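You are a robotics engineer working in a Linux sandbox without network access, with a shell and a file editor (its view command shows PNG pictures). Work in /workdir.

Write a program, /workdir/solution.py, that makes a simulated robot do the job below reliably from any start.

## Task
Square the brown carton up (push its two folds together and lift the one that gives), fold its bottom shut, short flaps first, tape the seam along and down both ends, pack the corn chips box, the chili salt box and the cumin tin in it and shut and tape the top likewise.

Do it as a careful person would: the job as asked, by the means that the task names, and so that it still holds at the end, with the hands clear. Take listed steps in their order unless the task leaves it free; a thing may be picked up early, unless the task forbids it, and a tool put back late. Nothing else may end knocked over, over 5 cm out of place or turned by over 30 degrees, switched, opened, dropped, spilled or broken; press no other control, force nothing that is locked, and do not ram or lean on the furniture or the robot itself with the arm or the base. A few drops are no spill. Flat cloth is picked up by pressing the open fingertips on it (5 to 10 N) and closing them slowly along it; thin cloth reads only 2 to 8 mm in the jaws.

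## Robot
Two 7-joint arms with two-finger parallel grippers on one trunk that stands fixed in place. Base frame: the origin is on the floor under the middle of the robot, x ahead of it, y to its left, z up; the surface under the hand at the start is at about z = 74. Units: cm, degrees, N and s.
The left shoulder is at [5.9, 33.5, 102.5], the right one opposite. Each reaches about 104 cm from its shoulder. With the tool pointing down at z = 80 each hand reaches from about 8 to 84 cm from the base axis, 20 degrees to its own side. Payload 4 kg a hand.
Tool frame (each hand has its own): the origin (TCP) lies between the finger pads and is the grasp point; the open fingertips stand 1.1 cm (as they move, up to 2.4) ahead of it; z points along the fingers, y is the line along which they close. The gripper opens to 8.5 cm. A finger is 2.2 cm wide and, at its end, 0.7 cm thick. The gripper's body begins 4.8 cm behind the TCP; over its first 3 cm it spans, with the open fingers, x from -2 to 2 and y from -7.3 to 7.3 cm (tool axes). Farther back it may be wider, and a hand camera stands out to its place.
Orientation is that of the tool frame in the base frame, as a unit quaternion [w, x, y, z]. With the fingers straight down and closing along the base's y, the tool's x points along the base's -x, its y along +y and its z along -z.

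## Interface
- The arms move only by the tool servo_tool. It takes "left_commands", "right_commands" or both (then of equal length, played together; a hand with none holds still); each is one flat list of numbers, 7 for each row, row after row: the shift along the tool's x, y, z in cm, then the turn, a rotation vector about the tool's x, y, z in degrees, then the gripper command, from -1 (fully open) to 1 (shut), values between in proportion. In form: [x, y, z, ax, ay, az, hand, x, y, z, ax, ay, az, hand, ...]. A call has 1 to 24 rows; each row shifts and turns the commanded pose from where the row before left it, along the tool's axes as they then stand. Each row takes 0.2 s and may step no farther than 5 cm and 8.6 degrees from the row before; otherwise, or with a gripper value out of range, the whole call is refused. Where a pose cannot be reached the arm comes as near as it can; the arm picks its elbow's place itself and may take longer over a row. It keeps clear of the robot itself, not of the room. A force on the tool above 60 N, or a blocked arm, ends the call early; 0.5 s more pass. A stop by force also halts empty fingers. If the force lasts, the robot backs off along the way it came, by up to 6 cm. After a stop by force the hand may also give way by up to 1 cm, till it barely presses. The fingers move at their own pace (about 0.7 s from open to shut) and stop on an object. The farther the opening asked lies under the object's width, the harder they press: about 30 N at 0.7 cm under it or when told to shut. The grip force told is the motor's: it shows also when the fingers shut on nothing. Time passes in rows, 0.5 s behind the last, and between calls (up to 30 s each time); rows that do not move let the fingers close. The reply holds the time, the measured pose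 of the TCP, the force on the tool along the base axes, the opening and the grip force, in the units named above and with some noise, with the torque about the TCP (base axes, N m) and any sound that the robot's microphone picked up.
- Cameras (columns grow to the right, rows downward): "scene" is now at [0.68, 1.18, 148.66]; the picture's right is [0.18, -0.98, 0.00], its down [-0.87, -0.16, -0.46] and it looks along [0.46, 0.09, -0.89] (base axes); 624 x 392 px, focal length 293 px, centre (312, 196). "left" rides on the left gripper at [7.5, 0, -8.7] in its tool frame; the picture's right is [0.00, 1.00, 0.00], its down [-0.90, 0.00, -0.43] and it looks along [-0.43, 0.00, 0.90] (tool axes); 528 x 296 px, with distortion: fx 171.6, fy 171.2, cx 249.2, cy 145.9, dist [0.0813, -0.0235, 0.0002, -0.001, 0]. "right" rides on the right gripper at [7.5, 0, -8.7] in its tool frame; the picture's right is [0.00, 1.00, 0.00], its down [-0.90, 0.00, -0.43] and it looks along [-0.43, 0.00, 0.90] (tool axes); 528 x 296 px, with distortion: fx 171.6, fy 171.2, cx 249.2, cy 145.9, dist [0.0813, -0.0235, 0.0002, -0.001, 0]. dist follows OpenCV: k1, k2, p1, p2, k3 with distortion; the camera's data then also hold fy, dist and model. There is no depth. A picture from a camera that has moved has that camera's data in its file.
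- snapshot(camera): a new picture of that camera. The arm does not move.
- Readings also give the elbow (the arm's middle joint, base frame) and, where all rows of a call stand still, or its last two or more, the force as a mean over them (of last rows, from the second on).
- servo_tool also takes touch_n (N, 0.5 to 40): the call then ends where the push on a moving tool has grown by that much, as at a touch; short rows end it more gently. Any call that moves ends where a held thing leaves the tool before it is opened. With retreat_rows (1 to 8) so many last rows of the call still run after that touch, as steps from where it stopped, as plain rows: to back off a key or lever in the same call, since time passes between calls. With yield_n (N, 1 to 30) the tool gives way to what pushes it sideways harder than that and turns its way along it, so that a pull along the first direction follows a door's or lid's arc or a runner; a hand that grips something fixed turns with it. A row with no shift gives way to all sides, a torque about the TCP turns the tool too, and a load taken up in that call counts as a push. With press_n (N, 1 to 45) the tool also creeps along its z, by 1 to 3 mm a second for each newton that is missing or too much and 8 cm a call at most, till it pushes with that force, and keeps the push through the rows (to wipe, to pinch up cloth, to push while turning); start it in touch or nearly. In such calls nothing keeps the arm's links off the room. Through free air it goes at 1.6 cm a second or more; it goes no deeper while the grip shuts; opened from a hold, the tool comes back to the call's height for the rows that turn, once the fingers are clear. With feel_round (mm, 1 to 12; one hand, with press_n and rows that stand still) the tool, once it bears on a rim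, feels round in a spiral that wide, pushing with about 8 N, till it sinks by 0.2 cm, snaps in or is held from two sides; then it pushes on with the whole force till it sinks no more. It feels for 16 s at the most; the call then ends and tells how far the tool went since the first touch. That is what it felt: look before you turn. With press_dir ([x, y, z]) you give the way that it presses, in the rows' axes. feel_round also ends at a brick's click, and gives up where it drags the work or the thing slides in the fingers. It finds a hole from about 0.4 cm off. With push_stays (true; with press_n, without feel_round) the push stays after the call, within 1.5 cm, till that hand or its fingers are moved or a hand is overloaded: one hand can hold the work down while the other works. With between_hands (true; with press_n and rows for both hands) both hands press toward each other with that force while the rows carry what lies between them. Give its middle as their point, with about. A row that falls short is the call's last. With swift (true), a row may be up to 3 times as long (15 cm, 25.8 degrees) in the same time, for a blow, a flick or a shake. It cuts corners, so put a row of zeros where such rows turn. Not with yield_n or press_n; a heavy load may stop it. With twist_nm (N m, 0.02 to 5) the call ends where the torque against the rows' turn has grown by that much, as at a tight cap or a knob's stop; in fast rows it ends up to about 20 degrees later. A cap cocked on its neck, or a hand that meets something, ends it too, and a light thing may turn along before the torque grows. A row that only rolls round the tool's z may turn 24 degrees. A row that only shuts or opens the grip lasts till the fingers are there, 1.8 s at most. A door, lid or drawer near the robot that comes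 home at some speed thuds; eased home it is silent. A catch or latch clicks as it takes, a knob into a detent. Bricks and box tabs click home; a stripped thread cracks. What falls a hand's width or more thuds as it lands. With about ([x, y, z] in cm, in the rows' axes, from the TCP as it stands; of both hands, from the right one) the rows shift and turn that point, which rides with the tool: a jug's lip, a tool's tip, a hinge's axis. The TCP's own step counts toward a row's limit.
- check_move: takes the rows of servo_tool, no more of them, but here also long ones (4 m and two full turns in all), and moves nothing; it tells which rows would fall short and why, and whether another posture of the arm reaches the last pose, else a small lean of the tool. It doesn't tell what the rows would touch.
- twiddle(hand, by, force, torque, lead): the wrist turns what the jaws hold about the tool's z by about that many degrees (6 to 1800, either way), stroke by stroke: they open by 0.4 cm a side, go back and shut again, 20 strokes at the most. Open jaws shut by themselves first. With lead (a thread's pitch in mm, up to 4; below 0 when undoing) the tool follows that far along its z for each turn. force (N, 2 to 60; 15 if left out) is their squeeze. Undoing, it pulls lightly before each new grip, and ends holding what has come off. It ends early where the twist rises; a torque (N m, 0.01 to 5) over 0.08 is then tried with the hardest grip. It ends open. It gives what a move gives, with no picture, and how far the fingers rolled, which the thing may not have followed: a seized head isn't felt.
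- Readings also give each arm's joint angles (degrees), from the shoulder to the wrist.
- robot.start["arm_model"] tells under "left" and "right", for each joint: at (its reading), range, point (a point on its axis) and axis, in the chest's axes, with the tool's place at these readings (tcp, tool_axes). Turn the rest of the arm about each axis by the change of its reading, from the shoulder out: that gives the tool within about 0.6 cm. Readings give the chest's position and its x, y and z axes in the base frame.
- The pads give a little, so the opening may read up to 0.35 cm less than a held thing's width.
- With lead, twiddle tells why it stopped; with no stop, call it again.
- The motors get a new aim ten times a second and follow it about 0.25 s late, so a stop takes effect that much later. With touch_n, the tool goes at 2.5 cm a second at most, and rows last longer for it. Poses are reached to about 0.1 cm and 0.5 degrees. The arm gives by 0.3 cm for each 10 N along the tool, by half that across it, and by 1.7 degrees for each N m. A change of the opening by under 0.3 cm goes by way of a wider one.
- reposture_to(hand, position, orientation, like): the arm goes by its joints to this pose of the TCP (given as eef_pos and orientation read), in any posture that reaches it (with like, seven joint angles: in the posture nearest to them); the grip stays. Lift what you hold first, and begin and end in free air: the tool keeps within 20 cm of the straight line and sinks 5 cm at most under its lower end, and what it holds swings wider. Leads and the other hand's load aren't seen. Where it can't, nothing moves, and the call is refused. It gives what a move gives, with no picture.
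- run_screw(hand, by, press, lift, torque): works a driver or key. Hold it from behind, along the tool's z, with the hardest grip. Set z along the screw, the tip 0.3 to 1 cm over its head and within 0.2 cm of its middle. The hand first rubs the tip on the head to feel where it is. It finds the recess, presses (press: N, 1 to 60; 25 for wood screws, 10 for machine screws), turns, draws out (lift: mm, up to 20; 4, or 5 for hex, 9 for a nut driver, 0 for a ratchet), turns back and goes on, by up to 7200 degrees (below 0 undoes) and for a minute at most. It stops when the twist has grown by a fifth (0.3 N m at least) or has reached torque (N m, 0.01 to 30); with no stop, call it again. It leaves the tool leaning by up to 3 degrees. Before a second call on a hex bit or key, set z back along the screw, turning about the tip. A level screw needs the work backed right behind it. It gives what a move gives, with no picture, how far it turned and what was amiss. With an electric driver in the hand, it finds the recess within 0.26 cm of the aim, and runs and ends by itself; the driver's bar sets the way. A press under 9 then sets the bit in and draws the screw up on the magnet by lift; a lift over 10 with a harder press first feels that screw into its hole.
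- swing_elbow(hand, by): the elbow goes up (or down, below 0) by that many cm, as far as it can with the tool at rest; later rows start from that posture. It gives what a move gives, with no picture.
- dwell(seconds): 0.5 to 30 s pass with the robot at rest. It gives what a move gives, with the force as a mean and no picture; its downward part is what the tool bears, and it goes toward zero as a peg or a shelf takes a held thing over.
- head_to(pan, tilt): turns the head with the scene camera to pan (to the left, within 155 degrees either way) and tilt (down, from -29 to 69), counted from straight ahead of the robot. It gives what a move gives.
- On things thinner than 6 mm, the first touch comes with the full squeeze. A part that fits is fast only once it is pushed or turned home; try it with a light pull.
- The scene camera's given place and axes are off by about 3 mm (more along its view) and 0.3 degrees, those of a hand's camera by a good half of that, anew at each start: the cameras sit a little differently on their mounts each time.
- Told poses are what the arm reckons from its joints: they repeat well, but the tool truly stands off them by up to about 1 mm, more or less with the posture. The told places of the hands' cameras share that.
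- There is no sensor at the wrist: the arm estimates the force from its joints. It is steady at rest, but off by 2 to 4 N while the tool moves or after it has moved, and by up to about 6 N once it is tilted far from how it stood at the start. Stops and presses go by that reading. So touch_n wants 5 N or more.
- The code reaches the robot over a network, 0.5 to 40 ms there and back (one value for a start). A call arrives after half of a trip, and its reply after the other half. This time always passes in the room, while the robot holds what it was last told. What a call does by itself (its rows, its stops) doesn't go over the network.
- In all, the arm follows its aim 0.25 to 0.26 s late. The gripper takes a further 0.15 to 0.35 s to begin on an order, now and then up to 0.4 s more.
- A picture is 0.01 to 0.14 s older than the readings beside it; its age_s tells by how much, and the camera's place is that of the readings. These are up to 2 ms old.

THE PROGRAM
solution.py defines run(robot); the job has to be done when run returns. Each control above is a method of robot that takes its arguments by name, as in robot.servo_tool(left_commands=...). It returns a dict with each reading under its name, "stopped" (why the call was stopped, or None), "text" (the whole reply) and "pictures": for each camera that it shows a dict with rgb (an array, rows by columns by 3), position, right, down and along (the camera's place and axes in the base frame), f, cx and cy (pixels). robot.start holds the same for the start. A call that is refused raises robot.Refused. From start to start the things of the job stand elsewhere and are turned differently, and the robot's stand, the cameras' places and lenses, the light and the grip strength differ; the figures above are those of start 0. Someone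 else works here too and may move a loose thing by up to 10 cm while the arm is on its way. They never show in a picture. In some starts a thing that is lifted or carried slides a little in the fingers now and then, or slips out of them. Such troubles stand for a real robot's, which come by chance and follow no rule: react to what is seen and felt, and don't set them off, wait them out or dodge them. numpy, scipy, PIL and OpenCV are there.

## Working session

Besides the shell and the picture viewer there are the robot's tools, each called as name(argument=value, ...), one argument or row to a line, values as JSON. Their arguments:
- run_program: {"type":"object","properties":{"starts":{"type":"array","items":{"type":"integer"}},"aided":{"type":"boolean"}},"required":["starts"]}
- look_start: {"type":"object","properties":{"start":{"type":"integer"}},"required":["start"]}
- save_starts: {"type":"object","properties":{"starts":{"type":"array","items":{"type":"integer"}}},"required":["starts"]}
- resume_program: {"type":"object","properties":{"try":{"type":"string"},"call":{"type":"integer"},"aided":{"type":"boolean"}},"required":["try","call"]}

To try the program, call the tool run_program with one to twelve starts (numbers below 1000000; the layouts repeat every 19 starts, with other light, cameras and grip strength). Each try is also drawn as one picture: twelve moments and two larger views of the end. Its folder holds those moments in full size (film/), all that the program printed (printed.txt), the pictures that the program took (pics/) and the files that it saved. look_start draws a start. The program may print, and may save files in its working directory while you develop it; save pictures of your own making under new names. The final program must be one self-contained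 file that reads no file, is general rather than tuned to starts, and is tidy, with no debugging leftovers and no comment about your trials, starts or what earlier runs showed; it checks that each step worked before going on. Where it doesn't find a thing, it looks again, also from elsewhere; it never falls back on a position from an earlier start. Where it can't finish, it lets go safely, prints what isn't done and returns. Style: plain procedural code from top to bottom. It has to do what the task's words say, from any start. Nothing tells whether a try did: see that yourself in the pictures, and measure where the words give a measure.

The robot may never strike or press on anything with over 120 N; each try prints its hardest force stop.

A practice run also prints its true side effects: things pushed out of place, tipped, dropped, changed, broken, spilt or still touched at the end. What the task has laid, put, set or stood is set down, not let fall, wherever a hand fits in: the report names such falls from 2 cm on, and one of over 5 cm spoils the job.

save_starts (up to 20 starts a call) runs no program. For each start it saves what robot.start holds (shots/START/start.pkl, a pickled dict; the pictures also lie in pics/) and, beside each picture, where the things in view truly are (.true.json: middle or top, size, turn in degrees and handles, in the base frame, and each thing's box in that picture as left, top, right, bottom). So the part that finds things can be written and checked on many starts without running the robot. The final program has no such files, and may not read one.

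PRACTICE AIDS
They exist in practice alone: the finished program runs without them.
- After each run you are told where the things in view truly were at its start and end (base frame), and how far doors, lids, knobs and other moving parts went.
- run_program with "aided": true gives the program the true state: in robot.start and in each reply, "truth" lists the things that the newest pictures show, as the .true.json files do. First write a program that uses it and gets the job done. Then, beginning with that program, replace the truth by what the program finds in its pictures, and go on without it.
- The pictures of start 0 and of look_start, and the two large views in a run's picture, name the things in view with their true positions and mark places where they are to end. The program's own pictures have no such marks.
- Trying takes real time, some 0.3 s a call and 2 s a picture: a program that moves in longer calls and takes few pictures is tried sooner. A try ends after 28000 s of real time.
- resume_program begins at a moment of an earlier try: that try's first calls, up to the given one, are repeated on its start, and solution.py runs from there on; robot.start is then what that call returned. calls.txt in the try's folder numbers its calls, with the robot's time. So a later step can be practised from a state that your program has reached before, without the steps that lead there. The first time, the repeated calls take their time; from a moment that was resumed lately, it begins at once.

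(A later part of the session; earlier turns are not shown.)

```bash
cd /workdir; cat src/p5_steps.py; cat dev/job.py dev/aided.py; cat dev/mk.sh
```

```text
# ---------------------------------------------------------------- the steps

def approach(name, options, skip=()):
    """Bring the hands to the start of the best of the paths made for a thing's place, and look again.

    Returns those paths for the place where the thing is then seen.
    """
    for _ in range(4):
        before = S.where[name]
        chosen = best_plan(options(before), [name, *skip])
        if not chosen:
            raise Failed(f'the arms cannot work on the {name} where it is')
        take_up(chosen)
        locate(name)
        distance, angle = apart(before, S.where[name])
        if distance < 2 and angle < 6:
            return options(S.where[name])[chosen.key]
    raise Failed(f'the {name} does not stay in its place')


def forces():
    return {hand: force(hand) for hand in HANDS}


def pushes(zero):
    """How hard each hand pushes, counted from an earlier reading."""
    return {hand: np.linalg.norm(force(hand) - zero[hand]) for hand in HANDS}


def feel(hand, waypoint_at, depths, wanted, direction):
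    """Press step by step in a direction until the push has grown by so much; returns the depth."""
    go({hand: [waypoint_at(depths[0])]}, 0.5, 3)
    zero = force(hand)
    for depth in depths[1:]:
        go({hand: [waypoint_at(depth)]}, 0.3, 3)
        if (zero - force(hand)) @ direction >= wanted:
            trace(f'felt {depth:.2f}')
            return depth
    raise Failed(f'the {hand} hand does not meet what it should')


def carton_is(stance, frame):
    S.stance, S.where['carton'], S.shape['carton'] = stance, frame, CARTON[stance]


def make_way(choose):
    """A place for the carton; goods that leave no room for one are set aside first."""
    frame = choose()
    if frame is None:
        goods = {name: S.where.pop(name) for name in GOODS if name in S.where}
        frame = choose()
        S.where.update(goods)
        if frame is None:
            raise Failed('there is no place to work on the carton')
        needed = moved(frame, patch(*S.shape['carton'][0]))
        for name in goods:
            if box_gap(needed, 0, set(S.where) - {name}) < 3:
                set_aside(name, frame)
    return frame


def make_room():
    """Slide the flat carton to where the hands fit beside its folds, if they do not fit where it lies."""
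    if mark_of(best_plan(opening_options(S.where['carton']), ['carton'])) >= 0.45:
        return
    end = choose_flat_place(0.5)
    if end is None:
        move_gun(choose_gun_place())
        end = make_way(lambda: choose_flat_place(0.1))
    paths = approach('carton', lambda frame: {0: dragging_paths(frame, end)})
    go(part(paths, 0, 2), 2)
    for hand, path in paths.items():
        depth = feel(hand, lambda d: raised(path[2], -d), np.arange(-0.75, 1, 0.25), 6, -Z)
        paths[hand] = [raised(waypoint, -depth) for waypoint in path]
    go(part(paths, 2, -1), 0.8)
    trace('dragged')
    go(part(paths, -1), 1.5)
    carton_is('flat', end)
    locate('carton')


def square_up():
    paths = approach('carton', opening_options)
    go(part(paths, 0, 2), 2, 2)
    zero = forces()
    go(part(paths, 2, 3), 0.4)
    go(part(paths, 3, 5), 0.2, 2)
    trace('squeezed')
    if min(pushes(zero).values()) < 8:
        raise Failed('the folds are not between the hands')
    go(part(paths, 5, 9), 0.5)
    trace('lifted')
    go(part(paths, 9, 16), 0.8)
    trace('up')
    go(part(paths, 16, 17), 0.3)
    go(part(paths, 17, 19), 2)
    trace('hooked')
    go(part(paths, 19, 23), 0.8)
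    trace('over')
    wait(20)
    go(part(paths, 23), 0.7)
    carton_is('lying', S.where['carton'] @ shift(11.3, 0, 0))
    locate('carton')
    trace('square')


def carry(options, stance):
    """Take the carton between both hands along one of the paths, and set it down."""
    paths = approach('carton', options)
    go(part(paths, 0, 2), 2, 2)
    zero = forces()
    go(part(paths, 2, 3), 0.4, 2)
    trace('squeezed')
    if min(pushes(zero).values()) < 3:
        raise Failed('the carton is not between the hands')
    go(part(paths, 3, -3), 1.2)
    trace('carried')
    go(part(paths, -3, -2), 0.3, 1)
    go(part(paths, -2, -1), 0.6)
    go(part(paths, -1), 2)


def slide(end):
    distance, angle = apart(S.where['carton'], end)
    if distance > 1.5 or angle > 4:
        carry(lambda frame: sliding_options(frame, end, S.stance), S.stance)
        carton_is(S.stance, end)
        locate('carton')
        trace('slid')


def roll_over(rolls):
    """Roll the carton by quarter turns about its length."""
    slide(make_way(lambda: choose_rolling_place(rolls)))
    for before, after, angle in rolls:
        carry(lambda frame: rolling_options(frame, before, after, angle), after)
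        carton_is(after, S.where['carton'])
        locate('carton')
        trace('rolled')


def bend(paths, deepest, seconds, limit):
    """Push two flaps along the paths, hold them at the deepest waypoint and let them go."""
    go(part(paths, 0, 2), 2, 2)
    zero = forces()
    for i in range(2, deepest + 1):
        go(part(paths, i, i + 1), 1.0)
        if max(pushes(zero).values()) > limit:
            break
    wait(seconds)
    go(part(paths, deepest + 1, -1), 1.0)
    go(part(paths, -1), 2)
    trace('bent')


def fold_flaps():
    bend(approach('carton', lambda frame: {0: placed(frame, short_flap_paths(S.stance))}), 12, 18, 12)
    bend(approach('carton', lambda frame: {0: placed(frame, long_flap_paths(S.stance))}), 11, 15, 12)


def spread_flaps():
    bend(approach('carton', lambda frame: {0: placed(frame, spreading_paths())}), 9, 10, 10)


def take_gun(slant):
    path = approach('tape gun', lambda frame: {0: gun_paths(frame, gun_grip(slant), 5.5)})['right']
    go({'right': path[:2]}, 1.5)
    go({'right': [(path[1][0], 0)]}, rest=6)
    go({'right': [(path[2][0], 0)]}, 1.0, 2)
    trace('gun')
    if not 1.6 < width('right') < 2.8:
        raise Failed('the tape gun is not in the hand')
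    S.grip = gun_grip(slant + SAG)
    S.load['right'] = gun_balls(S.grip)
    if S.home is None:
        S.home = S.where['tape gun']
    del S.where['tape gun']
    look_at_grip()


def laying_plan(frame):
    return plan_with(NO_LOAD, gun_paths(frame, S.grip, 0.0), [])


def lay_gun(frame):
    chosen = laying_plan(frame)
    if not chosen:
        raise Failed('the tape gun cannot be laid down')
    take_up(chosen)
    down = chosen.paths['right'][1]
    go({'right': [raised(down, 2)]}, 1.5)
    depth = feel('right', lambda d: raised(down, -d), np.arange(-1.5, 1.1, 0.25), 6, -Z)
    pose = raised(down, -depth)[0]
    go({'right': [(pose, 5.5)]}, rest=5)
    go({'right': [raised((pose, 5.5), 12)]}, 1.0)
    S.load['right'], S.where['tape gun'] = NO_LOAD, frame
    locate('tape gun')
    trace('laid')


def move_gun(end):
    """Take the gun at a slant that the arm can hold both here and there, and lay it there."""
    take_gun(max(SLANTS, key=lambda slant: min(GOOD, mark_of(gun_plan(S.where['tape gun'], slant)),
                                               mark_of(gun_plan(end, slant + SAG)))))
    lay_gun(end)


def fetch_gun():
    if mark_of(gun_plan(S.where['tape gun'], SLANTS[0])) < 0.25:
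        move_gun(choose_gun_place())
    take_gun(SLANTS[0])


def return_gun():
    """Lay the gun back where it was found, with a new grip if the arm needs one for that."""
    frame = first_good([S.home @ turn(Z, angle) for angle in (0, 6, -6, 12, -12)], lambda f: [laying_plan(f)], least=0.25)
    if frame is None:
        lay_gun(choose_gun_place())
        move_gun(S.home)
    else:
        lay_gun(frame)


def heard(sound):
    return ' '.join(S.heard).count(sound)


def tape():
    """Tape up the first end, along the seam and down the last end, and cut the tape.

    The arm gives like a spring, so the roller presses when it is told to be a little inside the card.
    """
    approach('carton', lambda frame: {0: placed(frame, taping_paths(S.stance, S.grip))})
    lid = S.where['carton'] @ shift(0, 0, MIDDLE[S.stance] + 5.3)

    def gun(along, height, tilt):
        return lid @ roller_at(along, height, tilt) @ S.grip, 0.0

    def roll(*spots, step=0.5):
        go({'right': [gun(*spot) for spot in spots]}, step, 2)
        trace(f'r {np.round(spots[-1],1).tolist()} {np.round(roller(),2).tolist()} {np.round(force("right")@lid[:3,:3],0).tolist()}')

    def roller():
        return (np.linalg.inv(lid) @ pose_of('right') @ np.linalg.inv(S.grip))[[0, 2], 3]

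    def roll_on_top(alongs, tilts):
        for along, tilt in zip(alongs, tilts):
            roll((along, roller()[1] - 0.05 - sind(tilt + 10) ** 2, tilt))

    def left(make, along, height, lean):
        pose, jaws = make(along, height, lean)
        return lid @ pose, jaws

    def hold_lid(along, lean):
        go({'left': [left(on_lid, along, 5.5, lean)]}, 1.5)
        feel('left', lambda d: left(on_lid, along, -d, lean), [-5.5, *np.arange(0.5, 2.6, 0.3)], 19, -Z)

    hold_lid(6, 15)
    roll((-14.5, -LEG, FIRST), step=1.5)
    first = feel('right', lambda d: gun(d, -LEG, FIRST), np.arange(-14, -8.5, 0.25), 8.5, lid[:3, 0])
    roll((first, -LEG, FIRST))
    start = roller()[0]
    roll((first, 0, FIRST), step=0.4)
    roll((first, 1.7, FIRST), (start + 2, 1.8, FIRST), step=0.3)
    top = -feel('right', lambda d: gun(start + 2, -d, FIRST), np.arange(-1.8, 0.5, 0.12), 8, -Z)
    roll((-5, top, FIRST))
    go({'left': [left(on_lid, 6, 4, 15)]}, 0.7)
    go({'left': [left(beside_lid, 6, 0, 15), left(beside_lid, -6, 0, -10)]})
    roll_on_top(np.linspace(-3, 7, 6), np.linspace(FIRST - 4, CUTTING, 6))
    hold_lid(-6, -10)
    roll_on_top(np.linspace(7.5, start + 21.5, 5), np.linspace(CUTTING - 5, LAST, 5))
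    top = roller()[1]
    for last in np.arange(start + 22, start + 28, 0.25):
        roll((last, top - 0.7, LAST))
        if roller()[1] < top - 0.7:
            break
    else:
        raise Failed('the roller does not come to the end of the carton')
    roll((last + 0.1, -1, LAST), step=0.3)
    for height in np.linspace(-1.3, -LEG, 5):
        last = roller()[0] - 0.55
        roll((last, height, LAST), step=0.4)
    S.heard = []
    for tilt in range(-46, -27, 3):
        go({'right': [gun(last, -LEG, tilt)]}, 0.5, 3)
        cut = heard('snap')
        if cut:
            break
    trace(f'cut {tilt} {np.round(roller(),2).tolist()}')
    roll((last + 3.5, -LEG, tilt))
    roll((17, -3, CUTTING), step=1.5)
    go({'left': [left(on_lid, -6, 9, -10)]}, 1.0)
    trace('taped')


def move_good(name, options, skip):
    """Take one of the goods along one of the paths, and set it down."""
    (hand, path), = approach(name, options, skip).items()
    go({hand: path[:2]}, 1.2)
    go({hand: path[2:3]}, rest=5)
    go({hand: path[3:7]}, 1.5, 2)
    trace(f'carried {hand} {width(hand)}')
    del S.where[name]
    go({hand: [raised(path[7], 2)]}, 1.0)
    depth = feel(hand, lambda d: raised(path[7], -d), np.arange(-1.2, 1.3, 0.3), 4, -Z)
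    go({hand: [raised(path[8], -depth)]}, rest=4)
    go({hand: path[9:]}, 1.0)
    trace('set')


def set_aside(name, carton):
    spot = choose_spot(name, carton)
    if spot is None:
        raise Failed(f'there is no other place for the {name}')
    move_good(name, lambda frame: moving_options(name, frame, spot, 11), [])
    S.where[name] = spot
    locate(name)


def pack(name):
    if mark_of(best_plan(packing_options(name, S.where[name], S.where['carton']), [name, 'carton'], GOOD)) < 0.15:
        slide(make_way(lambda: choose_packing_place([name])))
    move_good(name, lambda frame: packing_options(name, frame, S.where['carton']), ['carton'])
def seal():
    slide(make_way(choose_sealing_place)); fold_flaps(); fetch_gun(); tape()
def whole():
    survey(); make_room(); square_up()
    roll_over([('lying','bottom',-90)])
    seal(); lay_gun(choose_gun_place())
    roll_over([('bottom','lying',90),('lying','top',90)])
    slide(make_way(lambda: choose_packing_place(list(GOODS))))
    spread_flaps()
    for n in GOODS: pack(n)
    seal(); return_gun()
    for h in HANDS: park(h)
    aim_head(S.where['carton'][:3,3]); record('end'); trace('DONE')
SHOWN=()
EDGES=[([39.3, -9.0], [1.0, 0.0, 0.0], 22), ([44.2, -17.1], [1.0, 0.0, 0.0], 31), ([41.5, -22.9], [1.0, 0.0, 0.0], 22), ([38.7, -11.9], [1.0, 0.0, 0.0], 20), ([33.2, -10.5], [1.0, 0.0, 0.0], 21), ([40.7, -16.7], [1.0, 0.0, 0.0], 21), ([40.3, -16.0], [1.0, 0.0, 0.0], 21), ([36.9, -10.5], [1.0, 0.0, 0.0], 25), ([42.1, -14.5], [1.0, 0.0, 0.0], 26), ([51.8, -14.3], [1.0, 0.0, 0.0], 25), ([62.6, -6.6], [0.69, 0.72, 0.0], 14.3), ([36.0, -11.1], [1.0, 0.0, 0.0], 21), ([37.6, -9.8], [1.0, 0.0, 0.0], 25), ([37.4, -8.9], [1.0, 0.0, 0.0], 22), ([44.6, -12.6], [1.0, 0.0, 0.0], 26), ([38.2, -12.9], [1.0, 0.0, 0.0], 21), ([40.0,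 -12.5], [1.0, 0.0, 0.0], 21), ([35.5, -10.8], [1.0, 0.0, 0.0], 20), ([55.3, -21.6], [1.0, 0.0, 0.0], 31)]
RECORDS=[]
def record(tag,cams=('scene','left','right')):
    import pickle
    r=dict(tag=tag,stance=S.stance,where=dict(S.where),q={h:joints(h) for h in HANDS},jaws={h:width(h) for h in HANDS},pose={h:pose_of(h) for h in HANDS},load=dict(S.load),grip=getattr(S,'grip',None),pics={},truth={},table=getattr(S,'table',None))
    for c in cams:
        o=S.robot.snapshot(camera=c); r['pics'][c]=S.robot.n
        r['truth'].update({t['name']:t for t in o.get('truth',[])})
    S.last['truth']=list(r['truth'].values()) or S.last['truth']
    RECORDS.append(r); pickle.dump(RECORDS,open('looks.pkl','wb'))
HEAD=[None]
def aim_head(p):
    d=p-(0,0,149); pan=np.degrees(np.arctan2(d[1],d[0]))
    if HEAD[0] is None or abs(HEAD[0]-pan)>25:
        HEAD[0]=float(pan); S.last=S.robot.head_to(pan=HEAD[0],tilt=55)
def look_at_grip():
    record('grip',['right']); gun_err()
_trace=trace
def trace(tag):
    _trace(tag)
    if tag.split()[0] in ('bent','taped','set'): record(tag)
def locate(name,quick=False):
    if not quick: aim_head(S.where[name][:3,3]); record('locate '+name)
    p=true_pose(name)
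    if p is None:
        if name in S.where: print('not in view',name)
        return
    if name in S.where:
        d,a=apart(S.where[name],p)
        if d>1 or (a>3 and name!='cumin tin'): print(f'  {name} off by {d:.1f} cm {a:.0f} deg #{S.robot.n}')
    S.where[name]=p
def survey():
    for n in ['carton',*NAMES]: locate(n,True)
    if S.robot.n==0:
        for pan in (-40,10,-15):
            S.last=S.robot.head_to(pan=pan,tilt=55)
            for n in ['carton',*NAMES]: locate(n,True)
        print('missing',[n for n in NAMES if n not in S.where])
    i=min(range(19),key=lambda i:np.linalg.norm(S.where['carton'][:2,3]-EDGES[i][0])); S.table=on_table(*CORNERS[i],-44 if i==10 else -90); S.size=dict(GOODS)
    for h in HANDS: park(h)
    aim_head(np.array([50,-15,74.])); record('survey')
CORNERS={0:(22,22),1:(31,16),2:(21,12),3:(27,22),4:(21,22),5:(21,22),6:(21,22),7:(26,27),8:(26,22),9:(26,22),10:(21,2),11:(21,27),12:(26,27),13:(21,22),14:(27,22),15:(21,22),16:(21,22),17:(22,22),18:(31,12)}
#!/bin/bash
# usage: mk.sh  (main on stdin)
cd /workdir; cat src/p1_core.py src/p2_moves.py src/p3*.py src/p4_places.py src/p5_steps.py dev/arm.py dev/truth.py $EXTRA - 2>/dev/null > solution.py; python3 -m py_compile solution.py
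```

```bash
cd /workdir; cat dev/truth.py dev/arm.py dev/state.py dev/off.py dev/last.sh dev/mont.py dev/vis.py; ls runs | tail -20; cat runs/052_start20/printed.txt | tail -40
```

```text
np.set_printoptions(precision=1, suppress=True, linewidth=200)
NAMES={'tape gun':'red tape gun','leaflet':'carton leaflet',**{n:n for n in GOODS}}
KNOWN={}
def truth():
    for t in S.last.get('truth',[]): KNOWN[t['name']]=t
    return {t['name']:t for t in S.last.get('truth',[])}
def true_carton():
    t=truth(); f=t.get('brown carton')
    if not f: return None
    k=t.get('brown carton back wall'); l=t.get('brown carton left wall'); r=t.get('brown carton right wall')
    c=np.array(f['centre'])
    if S.stance=='flat': pass
    elif S.stance=='lying': pass
    elif k: c=(c+k['centre'])/2
    elif l and r: c=(np.array(l['centre'])+r['centre'])/2
    else: c=np.array(t['brown carton inside'].get('centre') or t['brown carton inside']['top'])
    return on_table(c[0],c[1],f['yaw'])
def true_pose(name):
    if name=='carton': return true_carton()
    t=truth().get(NAMES[name])
    return t and on_table(*t['centre'][:2],t['yaw'])
QUIET=()
WATCH={}
def watch(n):
    for k,t in truth().items():
        if k in NAMES.values() and not (k in GOODS and k not in S.where and S.last['left_gripper_force']<8):
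            held=[h for h in HANDS if S.last[h+'_gripper_force']>8 and width(h)>1 and np.linalg.norm(pose_of(h)[:3,3]-t['centre'])<12]
            key=held[0] if held else None
            c=moved(np.linalg.inv(pose_of(key)),t['centre']) if key else np.array(t['centre'])
            if k in WATCH and WATCH[k][0]==key and np.linalg.norm(c-WATCH[k][1])>.45: print(f'   ! {k} moved',c-WATCH[k][1],'in',key,f'#{n}')
            if k not in WATCH or WATCH[k][0]!=key or np.linalg.norm(c-WATCH[k][1])>.45: WATCH[k]=(key,c)
def trace(tag):
    if tag.split()[0] in QUIET: return
    s=[];c=''
    for n,t in truth().items():
        if n=='brown carton': c=f"{t['centre']} y{t['yaw']:.0f} t{t['tilt']}".replace(', ',' ')
        elif 'now' in t:
            w=n.split()[2:]
            if w[0] in SHOWN and w[1]==S.stance or w[1]=='wall' and w[0]=='left': s.append((w[1][0]+(w[0][0] if w[0]!='back' else 'k').upper())+f"{t['now']:.0f}")
    h=' '.join(x[7:] for x in S.heard); S.heard=[]
    print(tag,f"#{S.robot.n} t{S.last['time']:.0f}",c,' '.join(x for x in sorted(s) if x[2:] not in('0','-0')),np.round(force('left')).astype(int),np.round(force('right')).astype(int),h)
SHOWN=('left','right','front','back')
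class Counted:
    def __init__(s,r,n): s.r=r; s.n=n; s.Refused=r.Refused; s.start=r.start
    def __getattr__(s,k):
        def f(**a):
            try: out=getattr(s.r,k)(**a)
            except s.Refused as e:
                raise
            finally: s.n+=1
            if out.get('stopped') and 'left the tool' not in out['stopped']: print('STOP',k,out['stopped'][:200])
            if 'left_eef_pos' in out and 'truth' in out:
                last,S.last=S.last,out; watch(s.n); S.last=last
            if 'left the tool' in (out.get('stopped') or '') and any(len(l) for l in S.load.values()): print('LEFT',out['stopped'][:100],s.n)
            return out
        return f
def dev_begin(robot,stance='flat',n=0):
    if 'arm_model' not in robot.start: robot.start['arm_model']=ARM
    begin(Counted(robot,n)); S.shape=dict(SHAPES); S.stance=stance; S.shape['carton']=CARTON[stance]
    if n:
        for h in HANDS: S.goal[h]=(S.aim[h],0 if S.last[h+'_gripper_force']>8 else min(OPEN,width(h)))
    truth()
def guarded(f):
    import pickle,traceback
    try: f()
    except Exception:
        print('\n'.join(l for l in traceback.format_exc().split('\n')[-14:] if 'File' in l or l[:1]!=' ')); trace('FAILED')
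        pickle.dump({k:v for k,v in vars(S).items() if k!='robot'},open('state.pkl','wb'))
def holding_gun():
    S.grip=gun_grip(44); S.load['right']=gun_balls(S.grip); S.where.pop('tape gun',None)
def gun_err():
    t=truth().get('red tape gun')
    if t:
        G=pose_of('right')@np.linalg.inv(S.grip); print('   gun centre in its believed frame',moved(np.linalg.inv(G),t['centre'])-(-14.15,5.05,0),'w',width('right'))
def snap(c): return S.robot.snapshot(camera=c)['pictures'][c]
SHOWN=('left','front','back')
def look_at(hand,target,frm,dist,spins=(0,90,180,270)):
    d=-unit(frm); opts={}
    for sp in spins:
        up=unit(Z-d*(Z@d)) if abs(d[2])<.95 else X
        up=moved(turn(d,sp),up)
        z=d*cosd(25.5)+up*sind(25.5); x=up*cosd(25.5)-d*sind(25.5)
        opts[sp]={hand:[(tool_pose((7.5,0,-8.7),np.asarray(target)-d*dist,z,x),S.goal[hand][1])]}
    c=best_plan(opts)
    if c: take_up(c); return snap(hand)
    print('cannot look from',frm)
ARM={'left': {'at': [-14.03, 28.22, -42.28, 89.91, 19.82, 69.54, 148.12], 'range': [[-175.0, 175.0], [-126.0, 126.0], [-175.0, 175.0], [2.0, 145.0], [-175.0, 175.0], [-117.0, 117.0], [-175.0, 175.0]], 'point': [[6.0, 33.0, -12.84], [5.87, 33.52, 0.0], [15.37, 36.55, 18.54], [24.77, 38.42, 37.28], [41.11, 27.56, 30.22], [49.54, 22.31, 26.53], [49.54, 22.28, 9.78]], 'axis': [[0.0, 0.0, -1.0], [-0.2425, 0.9702, 0.0], [0.4588, 0.1147, 0.8811], [0.3957, 0.8615, -0.3182], [0.7963, -0.4944, -0.3484], [0.5273, 0.8497, -0.0003], [0.0008, -0.0009, -1.0]], 'slides': [False, False, False, False, False, False, False], 'tcp': [49.55, 22.27, -4.42], 'tool_axes': [[-1.0, -0.001, -0.0008], [-0.001, 1.0, -0.0009], [0.0008, -0.0009, -1.0]]}, 'right': {'at': [-23.83, 31.7, -56.92, 90.94, 27.53, 72.38, 142.33], 'range': [[-175.0, 175.0], [-126.0,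 126.0], [-175.0, 175.0], [2.0, 145.0], [-175.0, 175.0], [-117.0, 117.0], [-175.0, 175.0]], 'point': [[6.0, -33.0, -12.84], [5.78, -33.49, 0.0], [15.64, -38.54, 17.9], [25.48, -42.5, 36.08], [40.94, -29.87, 30.09], [48.94, -23.68, 26.91], [48.96, -23.66, 10.16]], 'axis': [[0.0, 0.0, 1.0], [0.4039, 0.9148, 0.0], [-0.4807, 0.2123, -0.8508], [-0.4316, 0.7873, 0.4403], [-0.7553, -0.5823, 0.3007], [-0.6107, 0.7919, -0.0006], [-0.002, -0.0008, 1.0]], 'slides': [False, False, False, False, False, False, False], 'tcp': [48.99, -23.65, -4.04], 'tool_axes': [[-1.0, 0.0006, -0.002], [0.0006, 1.0, 0.0008], [0.002, 0.0008, -1.0]]}}
import sys,pickle,base64
run,call=sys.argv[1],int(sys.argv[2])
r=[r for r in pickle.load(open(f'runs/{run}/looks.pkl','rb')) if max(r['pics'].values())<=call][-1]
st={k:r.get(k) for k in('where','stance','grip','load','table','home')}
print(f"STATE={base64.b64encode(pickle.dumps(st))!r}\ndef resume(robot):\n    import pickle,base64\n    st=pickle.loads(base64.b64decode(STATE)); dev_begin(robot,st['stance'],{call}); vars(S).update(st); S.size=dict(GOODS)")
# offline harness
import pickle,json,glob,time,sys
for f in sys.argv[0:0] or ['src/p1_core.py','src/p2_moves.py','src/p4_places.py']: exec(open(f).read())
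np.set_printoptions(precision=2, suppress=True, linewidth=200)
def things(s):
    th={}
    for f in glob.glob(f'shots/{s}/pics/*.true.json'):
        for t in json.load(open(f))['things']: th[t['name']]=t
    return th
def fake(s):
    st=pickle.load(open(f'shots/{s}/start.pkl','rb'))
    begin(SimpleNamespace(start=st)); return things(s)
def why(paths,skip=()):
    out=[]
    for h,path in subdivide(paths,3,7).items():
        q=postures(h,path[0][0]); 
        if not len(q): out.append(h[0]+':nostart'); continue
        tr=[q]; er=[]
        for p,_ in path[1:]:
            q,e=step_toward(h,step_toward(h,q,p)[0],p); tr.append(q); er.append(e)
        tr=np.array(tr); er=np.max(er,0); a=S.arm[h]; M=np.minimum(tr-a.low,a.high-tr); m=M.min((0,2))
        b,r=arm_balls(h,tr,[j for _,j in path]); R=free_room(b,r,skip); room=R.min(0)
        i=np.argmax(np.minimum(m/5,room)-10*er); t,j=np.unravel_index(M[:,i].argmin(),M[:,i].shape)
        k=R[:,i].argmin(); B=b[k,i]; parts={'table':B[:,2]-r-TABLE_Z+.6,'box':box_gap(B[:,None],r[:,None],skip),'self':np.array([[99]*9+[ball_gap(B[:6],r[:6],B[[n]],r[[n]]) for n in range(9,len(r))]][0])}
        w=min(parts,key=lambda w:parts[w].min()); kb=f'{parts[w].argmin()}{w}'
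        out.append(f'{h[0]}: m{m[i]:.0f} j{j+1}={tr[t,i,j]:.0f}@{t}/{len(tr)} room{room[i]:.1f}@{k} ball{kb} err{er[i]:.1f} step{np.abs(np.diff(tr[:,i],axis=0)).max():.0f}')
    return ' | '.join(out)
NAMES={'carton':'brown carton','tape gun':'red tape gun','leaflet':'carton leaflet',**{n:n for n in GOODS}}
def world(s):
    th=fake(s); S.shape=dict(SHAPES)
    if s==1: th['carton leaflet']=dict(centre=[93,-13],yaw=-82)
    if s==18: th['carton leaflet']=dict(centre=[86,-26],yaw=-79)
    if s==10 and 'red tape gun' not in th: th['red tape gun']=dict(centre=[89,-30],yaw=40)
    for n,t in NAMES.items():
        if t in th: S.where[n]=on_table(*th[t]['centre'][:2],th[t]['yaw'])
        else: print('missing',s,n)
    S.table=on_table(*CORNERS[s],-44 if s==10 else -90); S.size=dict(GOODS); S.home=S.where['tape gun']
CORNERS={0:(22,22),1:(31,16),2:(21,12),3:(27,22),4:(21,22),5:(21,22),6:(21,22),7:(26,27),8:(26,22),9:(26,22),10:(21,2),11:(21,27),12:(26,27),13:(21,22),14:(27,22),15:(21,22),16:(21,22),17:(22,22),18:(31,12)}
def restore(run=None):
    f=sorted(glob.glob(f'runs/{run or ""}*/**/state.pkl',recursive=True))[-1]; print(f); vars(S).update(pickle.load(open(f,'rb')))
#!/bin/bash
cd /workdir; date; D=$(ls -d runs/* | tail -1); echo $D; cut -c1-${W:-330} $D/printed.txt | tail -${N:-80}
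F=$(ls $D/pics/*.png | grep -v /000_ | tail -${M:-12}); [ -n "$F" ] && python3 dev/mont.py view/a.png ${SC:-1} ${C:-3} $F
import sys,glob,os
from PIL import Image, ImageDraw
# usage: mont.py out scale cols files...
out,sc,cols=sys.argv[1],float(sys.argv[2]),int(sys.argv[3]); fs=sys.argv[4:]
ims=[]
for f in fs:
    crop=None
    if ':' in f: f,c=f.split(':'); crop=tuple(map(int,c.split(',')))
    im=Image.open(f).convert('RGB')
    if crop: im=im.crop(crop)
    im=im.resize((int(im.width*sc),int(im.height*sc)),Image.LANCZOS)
    ImageDraw.Draw(im).text((3,3),os.path.basename(f),fill=(0,255,255))
    ims.append(im)
w=max(i.width for i in ims);h=max(i.height for i in ims)
W=Image.new('RGB',(w*min(cols,len(ims)),h*((len(ims)+cols-1)//cols)))
for j,im in enumerate(ims): W.paste(im,(w*(j%cols),h*(j//cols)))
W.save(out)
import numpy as np, json, cv2
from PIL import Image
def load(f):
    c=json.load(open(f.replace('.png','.json'))); c={k:(np.array(v) if isinstance(v,list) else v) for k,v in c.items()}
    c['rgb']=np.array(Image.open(f).convert('RGB')); return c
def project(c,P):
    d=np.asarray(P,float)-c['position']; z=d@c['along']; x=d@c['right']/z; y=d@c['down']/z
    if 'dist' in c:
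        k1,k2,p1,p2,k3=c['dist']; r=x*x+y*y; s=1+k1*r+k2*r*r+k3*r**3
        x,y=x*s+2*p1*x*y+p2*(r+2*x*x), y*s+p1*(r+2*y*y)+2*p2*x*y
        x=np.where(r>4.0,99,x)
    x=np.where(z>0,x,99)
    return np.stack([c['cx']+c['f']*x,c['cy']+c.get('fy',c['f'])*y],-1)
def ray(c,uv):
    K=np.array([[c['f'],0,c['cx']],[0,c.get('fy',c['f']),c['cy']],[0,0,1.]])
    x,y=cv2.undistortPointsIter(np.array([[uv]],float),K,c.get('dist',np.zeros(5)),None,None,(3,50,1e-9))[0,0]
    d=c['along']+x*c['right']+y*c['down']; return d/np.linalg.norm(d)
def ortho(c,o,a,b,ra,rb,s=20,grid=0):
    """plane through o spanned by a (columns) and b (up)"""
    A=np.arange(ra[0],ra[1],1/s); B=np.arange(rb[1],rb[0],-1/s)
    P=np.asarray(o)+A[None,:,None]*np.asarray(a)+B[:,None,None]*np.asarray(b)
    uv=project(c,P).astype(np.float32)
    im=cv2.remap(c['rgb'],uv[...,0],uv[...,1],cv2.INTER_CUBIC)
    if grid:
        ov=im.copy()
        for x in range(int(np.ceil(ra[0])),int(ra[1])+1):
            if x%grid==0:
                cv2.line(ov,(int((x-ra[0])*s),0),(int((x-ra[0])*s),im.shape[0]),(0,255,255),1); cv2.putText(im,str(x),(int((x-ra[0])*s)+2,12),0,.4,(0,255,255))
        for y in range(int(np.ceil(rb[0])),int(rb[1])+1):
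            if y%grid==0:
                cv2.line(ov,(0,int((rb[1]-y)*s)),(im.shape[1],int((rb[1]-y)*s)),(0,255,255),1); cv2.putText(im,str(y),(2,int((rb[1]-y)*s)-2),0,.4,(0,255,255))
        im=cv2.addWeighted(im,.8,ov,.2,0)
    return im
def save(f,ims,cols=1,gamma=1):
    h=max(i.shape[0] for i in ims); w=max(i.shape[1] for i in ims)
    W=np.zeros((h*((len(ims)+cols-1)//cols),w*min(cols,len(ims)),3),np.uint8)
    for j,i in enumerate(ims):
        if i.ndim==2: i=np.dstack([i]*3)
        W[h*(j//cols):h*(j//cols)+i.shape[0],w*(j%cols):w*(j%cols)+i.shape[1]]=i
    if gamma!=1: W=(255*(W/255.)**gamma).astype(np.uint8)
    Image.fromarray(W).save(f)
047_start0
048_start0
049_start0
050_start1
050_start2
050_start3
050_start4
051_start20
051_start21
051_start25
051_start28
051_start29
051_start30
052_start20
053_start20
054_start20
055_start20
056_start20
057_start20
058_start20
felt 1.40 #272 t485 [35.0 -13.5 86.6] y-129 t90 wL89 [-1  1 16] [ 0  0 -7] 
m 13.4 -0.02 [-1.0, -1.0, -7.0] #274 t488 [35.0 -13.5 86.6] y-129 t90 wL89 [-1  2 15] [ 0  1 -7] 
m 13.2 -0.02 [-1.0, -0.0, -7.0] #275 t489 [35.0 -13.5 86.6] y-129 t90 wL89 [-1  2 15] [ 0  1 -7] 
m 13.0 -0.02 [-0.0, -0.0, -7.0] #276 t490 [35.0 -13.5 86.6] y-129 t90 wL89 [-1  2 15] [ 0  0 -7] 
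m 12.8 -0.02 [-0.0, -0.0, -7.0] #277 t491 [35.0 -13.5 86.6] y-130 t90 wL89 [-1  2 15] [ 0  0 -7] 
m 12.6 0.04 [-1.0, -0.0, -6.0] #278 t492 [35.0 -13.5 86.6] y-130 t90 wL89 [-1  2 15] [ 0  1 -6] 
m 12.4 0.22 [-2.0, -0.0, -6.0] #279 t493 [35.0 -13.5 86.6] y-130 t90 wL89 [-1  2 15] [ 1  2 -6] 
m 12.2 0.32 [-3.0, 1.0, -6.0] #280 t494 [35.0 -13.5 86.6] y-130 t90 wL89 [ 0  1 15] [ 2  2 -6] 
m 12.0 0.36 [-4.0, 1.0, -6.0] #281 t496 [35.0 -13.5 86.7] y-130 t90 wL89 [ 0  2 15] [ 3  2 -6] 
m 11.8 0.50 [-5.0, 1.0, -6.0] #282 t497 [35.0 -13.6 86.7] y-130 t90 wL89 [-1  1 15] [ 4  3 -6] 
m 11.6 0.67 [-6.0, 1.0, -6.0] #283 t498 [35.0 -13.6 86.7] y-130 t90 wL89 [-2  1 16] [ 4  4 -6] rip
end 11.6 [-12.27, 0.11, -4.92] #283 t498 [35.0 -13.6 86.7] y-130 t90 wL89 [-2  1 16] [ 4  4 -6] 
before top #284 t503 [35.1 -13.6 86.6] y-130 t90 wL90 [-1  1 15] [ 0  0 -6] rip, rip
Traceback (most recent call last):
  File "solution.py", line 1267, in guarded
  File "solution.py", line 1554, in tape
  File "solution.py", line 1670, in feel
<run_path>.Failed: stop

FAILED #287 t503 [35.1 -13.6 86.6] y-130 t90 wL90 [-1  1 15] [ 0  0 -6] 
```

```bash
cd /workdir; ls runs/052_start20 runs/052_start20/pics runs/058_start20; tail -75 runs/052_start20/calls.txt | cut -c1-220
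```

```text
runs/052_start20:
calls.txt
film
film.png
pics
printed.txt
solution.py
state.pkl

runs/052_start20/pics:
284_right.json
284_right.png
296_left.json
296_left.png
328_scene.json
328_scene.png
329_left.json
329_left.png
330_right.json
330_right.png

runs/058_start20:
calls.txt
film
film.png
pics
printed.txt
solution.py
213 378.0 s snapshot
214 378.1 s snapshot
215 380.4 s reposture_to
216 382.2 s reposture_to
217 384.5 s reposture_to
218 386.7 s reposture_to
219 388.9 s reposture_to
220 390.9 s reposture_to
221 393.0 s reposture_to
222 395.1 s reposture_to
223 397.0 s servo_tool
224 397.1 s snapshot
225 397.1 s snapshot
226 397.1 s snapshot
227 399.1 s servo_tool
228 401.6 s servo_tool
229 405.3 s servo_tool
230 405.3 s snapshot
231 407.5 s reposture_to
232 409.3 s reposture_to
233 411.6 s reposture_to
234 413.3 s servo_tool
235 416.0 s reposture_to
236 419.1 s reposture_to
237 421.1 s reposture_to
238 422.9 s reposture_to
239 424.5 s reposture_to
240 426.7 s reposture_to
241 431.0 s reposture_to
242 431.0 s snapshot
243 431.0 s snapshot
244 431.0 s snapshot
245 433.0 s reposture_to
246 434.6 s reposture_to
247 436.3 s reposture_to
248 438.3 s reposture_to
249 440.4 s reposture_to
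250 442.4 s reposture_to
251 444.5 s reposture_to
252 446.6 s reposture_to
253 448.7 s reposture_to
254 450.8 s reposture_to
255 450.8 s snapshot
256 453.5 s reposture_to
257 455.8 s reposture_to
258 458.0 s reposture_to
259 460.2 s reposture_to
260 462.5 s reposture_to
261 464.8 s reposture_to
262 466.4 s reposture_to
263 467.7 s servo_tool
264 469.7 s reposture_to
265 471.8 s reposture_to
266 473.1 s reposture_to
267 474.3 s servo_tool
268 475.6 s servo_tool
269 480.7 s servo_tool
270 482.1 s servo_tool
271 483.4 s servo_tool
272 484.7 s servo_tool
273 486.2 s servo_tool
274 487.6 s servo_tool
275 488.7 s servo_tool
276 489.9 s servo_tool
277 491.0 s servo_tool
278 492.1 s servo_tool
279 493.2 s servo_tool
280 494.4 s servo_tool
281 495.5 s servo_tool
282 496.6 s servo_tool
283 497.8 s servo_tool
284 502.9 s servo_tool
285 502.9 s snapshot
286 502.9 s snapshot
287 503.0 s snapshot
```

```bash
cd /workdir; python3 dev/state.py 051_start20 312 | sed 's/,312)/,244)/' > /tmp/st.py; tail -30 runs/058_start20/solution.py | cut -c1-200; cat runs/058_start20/printed.txt | cut -c1-200 | tail -12; echo; tail -12 runs/052_start20/solution.py | cut -c1-200;  for r in 055 056; do tail -14 runs/${r}_start20/solution.py | cut -c1-200; ls runs/${r}_start20/pics; done
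```

```text
    for n in GOODS: pack(n)
    seal(); return_gun()
    for h in HANDS: park(h)
    aim_head(S.where['carton'][:3,3]); record('end'); trace('DONE')
STATE=b'gASVtQUAAAAAAAB9lCiMBXdoZXJllH2UKIwGY2FydG9ulIwWbnVtcHkuX2NvcmUubXVsdGlhcnJheZSMDF9yZWNvbnN0cnVjdJSTlIwFbnVtcHmUjAduZGFycmF5lJOUSwCFlEMBYpSHlFKUKEsBSwRLBIaUaAeMBWR0eXBllJOUjAJmOJSJiIeUUpQoSwOM
def resume(robot):
    import pickle,base64
    st=pickle.loads(base64.b64decode(STATE)); dev_begin(robot,st['stance'],244); vars(S).update(st); S.size=dict(GOODS)
def trace(tag):
    h=' '.join(x[7:] for x in S.heard); S.heard=[]
    print(tag,h); return h
def exp():
    C=S.where['carton']; R=turn(Z,yaw_of(C)); lid=C@shift(0,0,MIDDLE[S.stance]+5.3)
    gun=lambda a,h,t:(lid@roller_at(a,h,t)@S.grip,0.0)
    def roll(*spots,step=.5):
        go({'right':[gun(*s) for s in spots]},step,2); return trace(f'r {np.round(spots[-1],1).tolist()} {np.round(force("right")@lid[:3,:3],0).tolist()}')
    L=lambda h:(lid@on_lid(6,h,15)[0],OPEN)
    go({'left':[L(5.5),L(-1.7)]},.5)
    if 'truth' in S.last:
        roll((-15,3,FIRST),(-9,3,-20),step=1.5)
        for h in (1.4,1.2,1.0,.8,.6): roll((-9,h,-20))
        for a in (-8,-7,-6,-5): roll((a,.6,-20))
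    else:
        for t in (-3,-8,-12):
            roll((-14,-LEG,t))
            for a in (-12.6,-12.2,-11.8,-11.4,-11): roll((a,-LEG,t))
            if roll((-11,-2,t)): break
            roll((-14,-2,t))
def run(robot):
    resume(robot); guarded(exp)
r [-9, 3, -20] [0.0, -1.0, -7.0] 
r [-9.0, 1.4, -20.0] [1.0, 0.0, -7.0] 
r [-9.0, 1.2, -20.0] [1.0, 0.0, -7.0] 
r [-9.0, 1.0, -20.0] [1.0, 0.0, -6.0] 
r [-9.0, 0.8, -20.0] [1.0, -0.0, 0.0] 
r [-9.0, 0.6, -20.0] [1.0, -0.0, 4.0] 
r [-8.0, 0.6, -20.0] [-1.0, -0.0, 3.0] 
r [-7.0, 0.6, -20.0] [-1.0, 1.0, 2.0] 
r [-6.0, 0.6, -20.0] [-1.0, 0.0, 4.0] 
r [-5.0, 0.6, -20.0] [-1.0, -1.0, 2.0] 

STATE=b'gASVtQUAAAAAAAB9lCiMBXdoZXJllH2UKIwGY2FydG9ulIwWbnVtcHkuX2NvcmUubXVsdGlhcnJheZSMDF9yZWNvbnN0cnVjdJSTlIwFbnVtcHmUjAduZGFycmF5lJOUSwCFlEMBYpSHlFKUKEsBSwRLBIaUaAeMBWR0eXBllJOUjAJmOJSJiIeUUpQoSwOM
def resume(robot):
    import pickle,base64
    st=pickle.loads(base64.b64decode(STATE)); dev_begin(robot,st['stance'],244); vars(S).update(st); S.size=dict(GOODS)
_feel=feel
def feel(hand,*a):
    if hand=='right':
        trace('before top'); snap('scene'); snap('left'); snap('right'); raise Failed('stop')
    return _feel(hand,*a)
def approach(*a): look_at('left',moved(S.where['carton'],(-14,0,13)),moved(turn(Z,yaw_of(S.where['carton'])),(-.2,-1,.3)),20); take_up(best_plan(a[1](S.where['carton']),['carton']))
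def run(robot):
    resume(robot); guarded(tape)
    print(tag,t and t['centre'],h)
def exp():
    C=S.where['carton']; R=turn(Z,yaw_of(C)); lid=C@shift(0,0,MIDDLE[S.stance]+5.3)
    gun=lambda a,h,t:(lid@roller_at(a,h,t)@S.grip,0.0)
    def roll(*spots,step=.5):
        go({'right':[gun(*s) for s in spots]},step,2); trace(f'r {np.round(spots[-1],1).tolist()} {np.round(force("right")@lid[:3,:3],0).tolist()}')
    look_at('left',moved(lid,(-13,0,-2)),moved(R,(-.1,-1,.25)),19,(0,))
    for a in (-14,-12.4,-11.8):
        roll((a,-LEG,FIRST)); snap('left')
    roll((-14,-LEG,FIRST),(-14,-LEG,-2))
    for a in (-12.8,-12.4,-12,-11.6): roll((a,-LEG,-2))
    snap('left'); roll((-11.6,-2,-2)); snap('left'); roll((-13,-1,-2)); snap('left')
def run(robot):
    resume(robot); guarded(exp)
285_right.json
285_right.png
287_left.json
287_left.png
289_left.json
289_left.png
291_left.json
291_left.png
297_left.json
297_left.png
299_left.json
299_left.png
301_left.json
301_left.png
    print(tag,h)
def exp():
    C=S.where['carton']; R=turn(Z,yaw_of(C)); lid=C@shift(0,0,MIDDLE[S.stance]+5.3)
    gun=lambda a,h,t:(lid@roller_at(a,h,t)@S.grip,0.0)
    def roll(*spots,step=.5):
        go({'right':[gun(*s) for s in spots]},step,2); trace(f'r {np.round(spots[-1],1).tolist()} {np.round(force("right")@lid[:3,:3],0).tolist()}')
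    roll((-14.5,-LEG,FIRST))
    for d,dist in (((-.15,-1,.3),21),((-.15,-1,.5),22),((-.3,-1,.5),24),((-.1,-1,.8),24)):
        if look_at('left',moved(lid,(-13,0,-1)),moved(R,d),dist,range(0,360,45)) is not None: break
    for a in (-12.4,-11.8):
        roll((a,-LEG,FIRST)); snap('left')
    roll((-11.8,-2,FIRST)); snap('left')
def run(robot):
    resume(robot); guarded(exp)
285_right.json
285_right.png
295_left.json
295_left.png
301_left.json
301_left.png
303_left.json
303_left.png
305_left.json
305_left.png
```

```bash
cd /workdir; python3 dev/mont.py view/a.png 1.5 2 runs/052_start20/pics/296_left.png runs/052_start20/pics/329_left.png runs/056_start20/pics/295_left.png runs/056_start20/pics/305_left.png runs/052_start20/pics/330_right.png runs/056_start20/pics/285_right.png; cat runs/056_start20/printed.txt | cut -c1-200;  cat runs/055_start20/printed.txt | cut -c1-200
```

```text
r [-14.5, -5.0, -12.0] [-0.0, 1.0, -7.0] 
r [-12.4, -5.0, -12.0] [0.0, -0.0, -7.0] 
r [-11.8, -5.0, -12.0] [-1.0, 0.0, -7.0] 
r [-11.8, -2.0, -12.0] [-1.0, 0.0, -6.0] 
cannot look from [-0.7  0.7  0.2]
r [-14.0, -5.0, -12.0] [-0.0, 1.0, -6.0] None 
r [-12.4, -5.0, -12.0] [-1.0, 0.0, -6.0] None 
r [-11.8, -5.0, -12.0] [-2.0, -0.0, -7.0] None 
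r [-14.0, -5.0, -2.0] [1.0, -0.0, -7.0] None 
r [-12.8, -5.0, -2.0] [1.0, 0.0, -7.0] None 
r [-12.4, -5.0, -2.0] [0.0, 0.0, -5.0] None 
r [-12.0, -5.0, -2.0] [-0.0, 1.0, -6.0] None 
r [-11.6, -5.0, -2.0] [-1.0, -0.0, -6.0] None 
r [-11.6, -2.0, -2.0] [0.0, -0.0, -7.0] None 
r [-13, -1, -2] [0.0, 1.0, -7.0] None 
```

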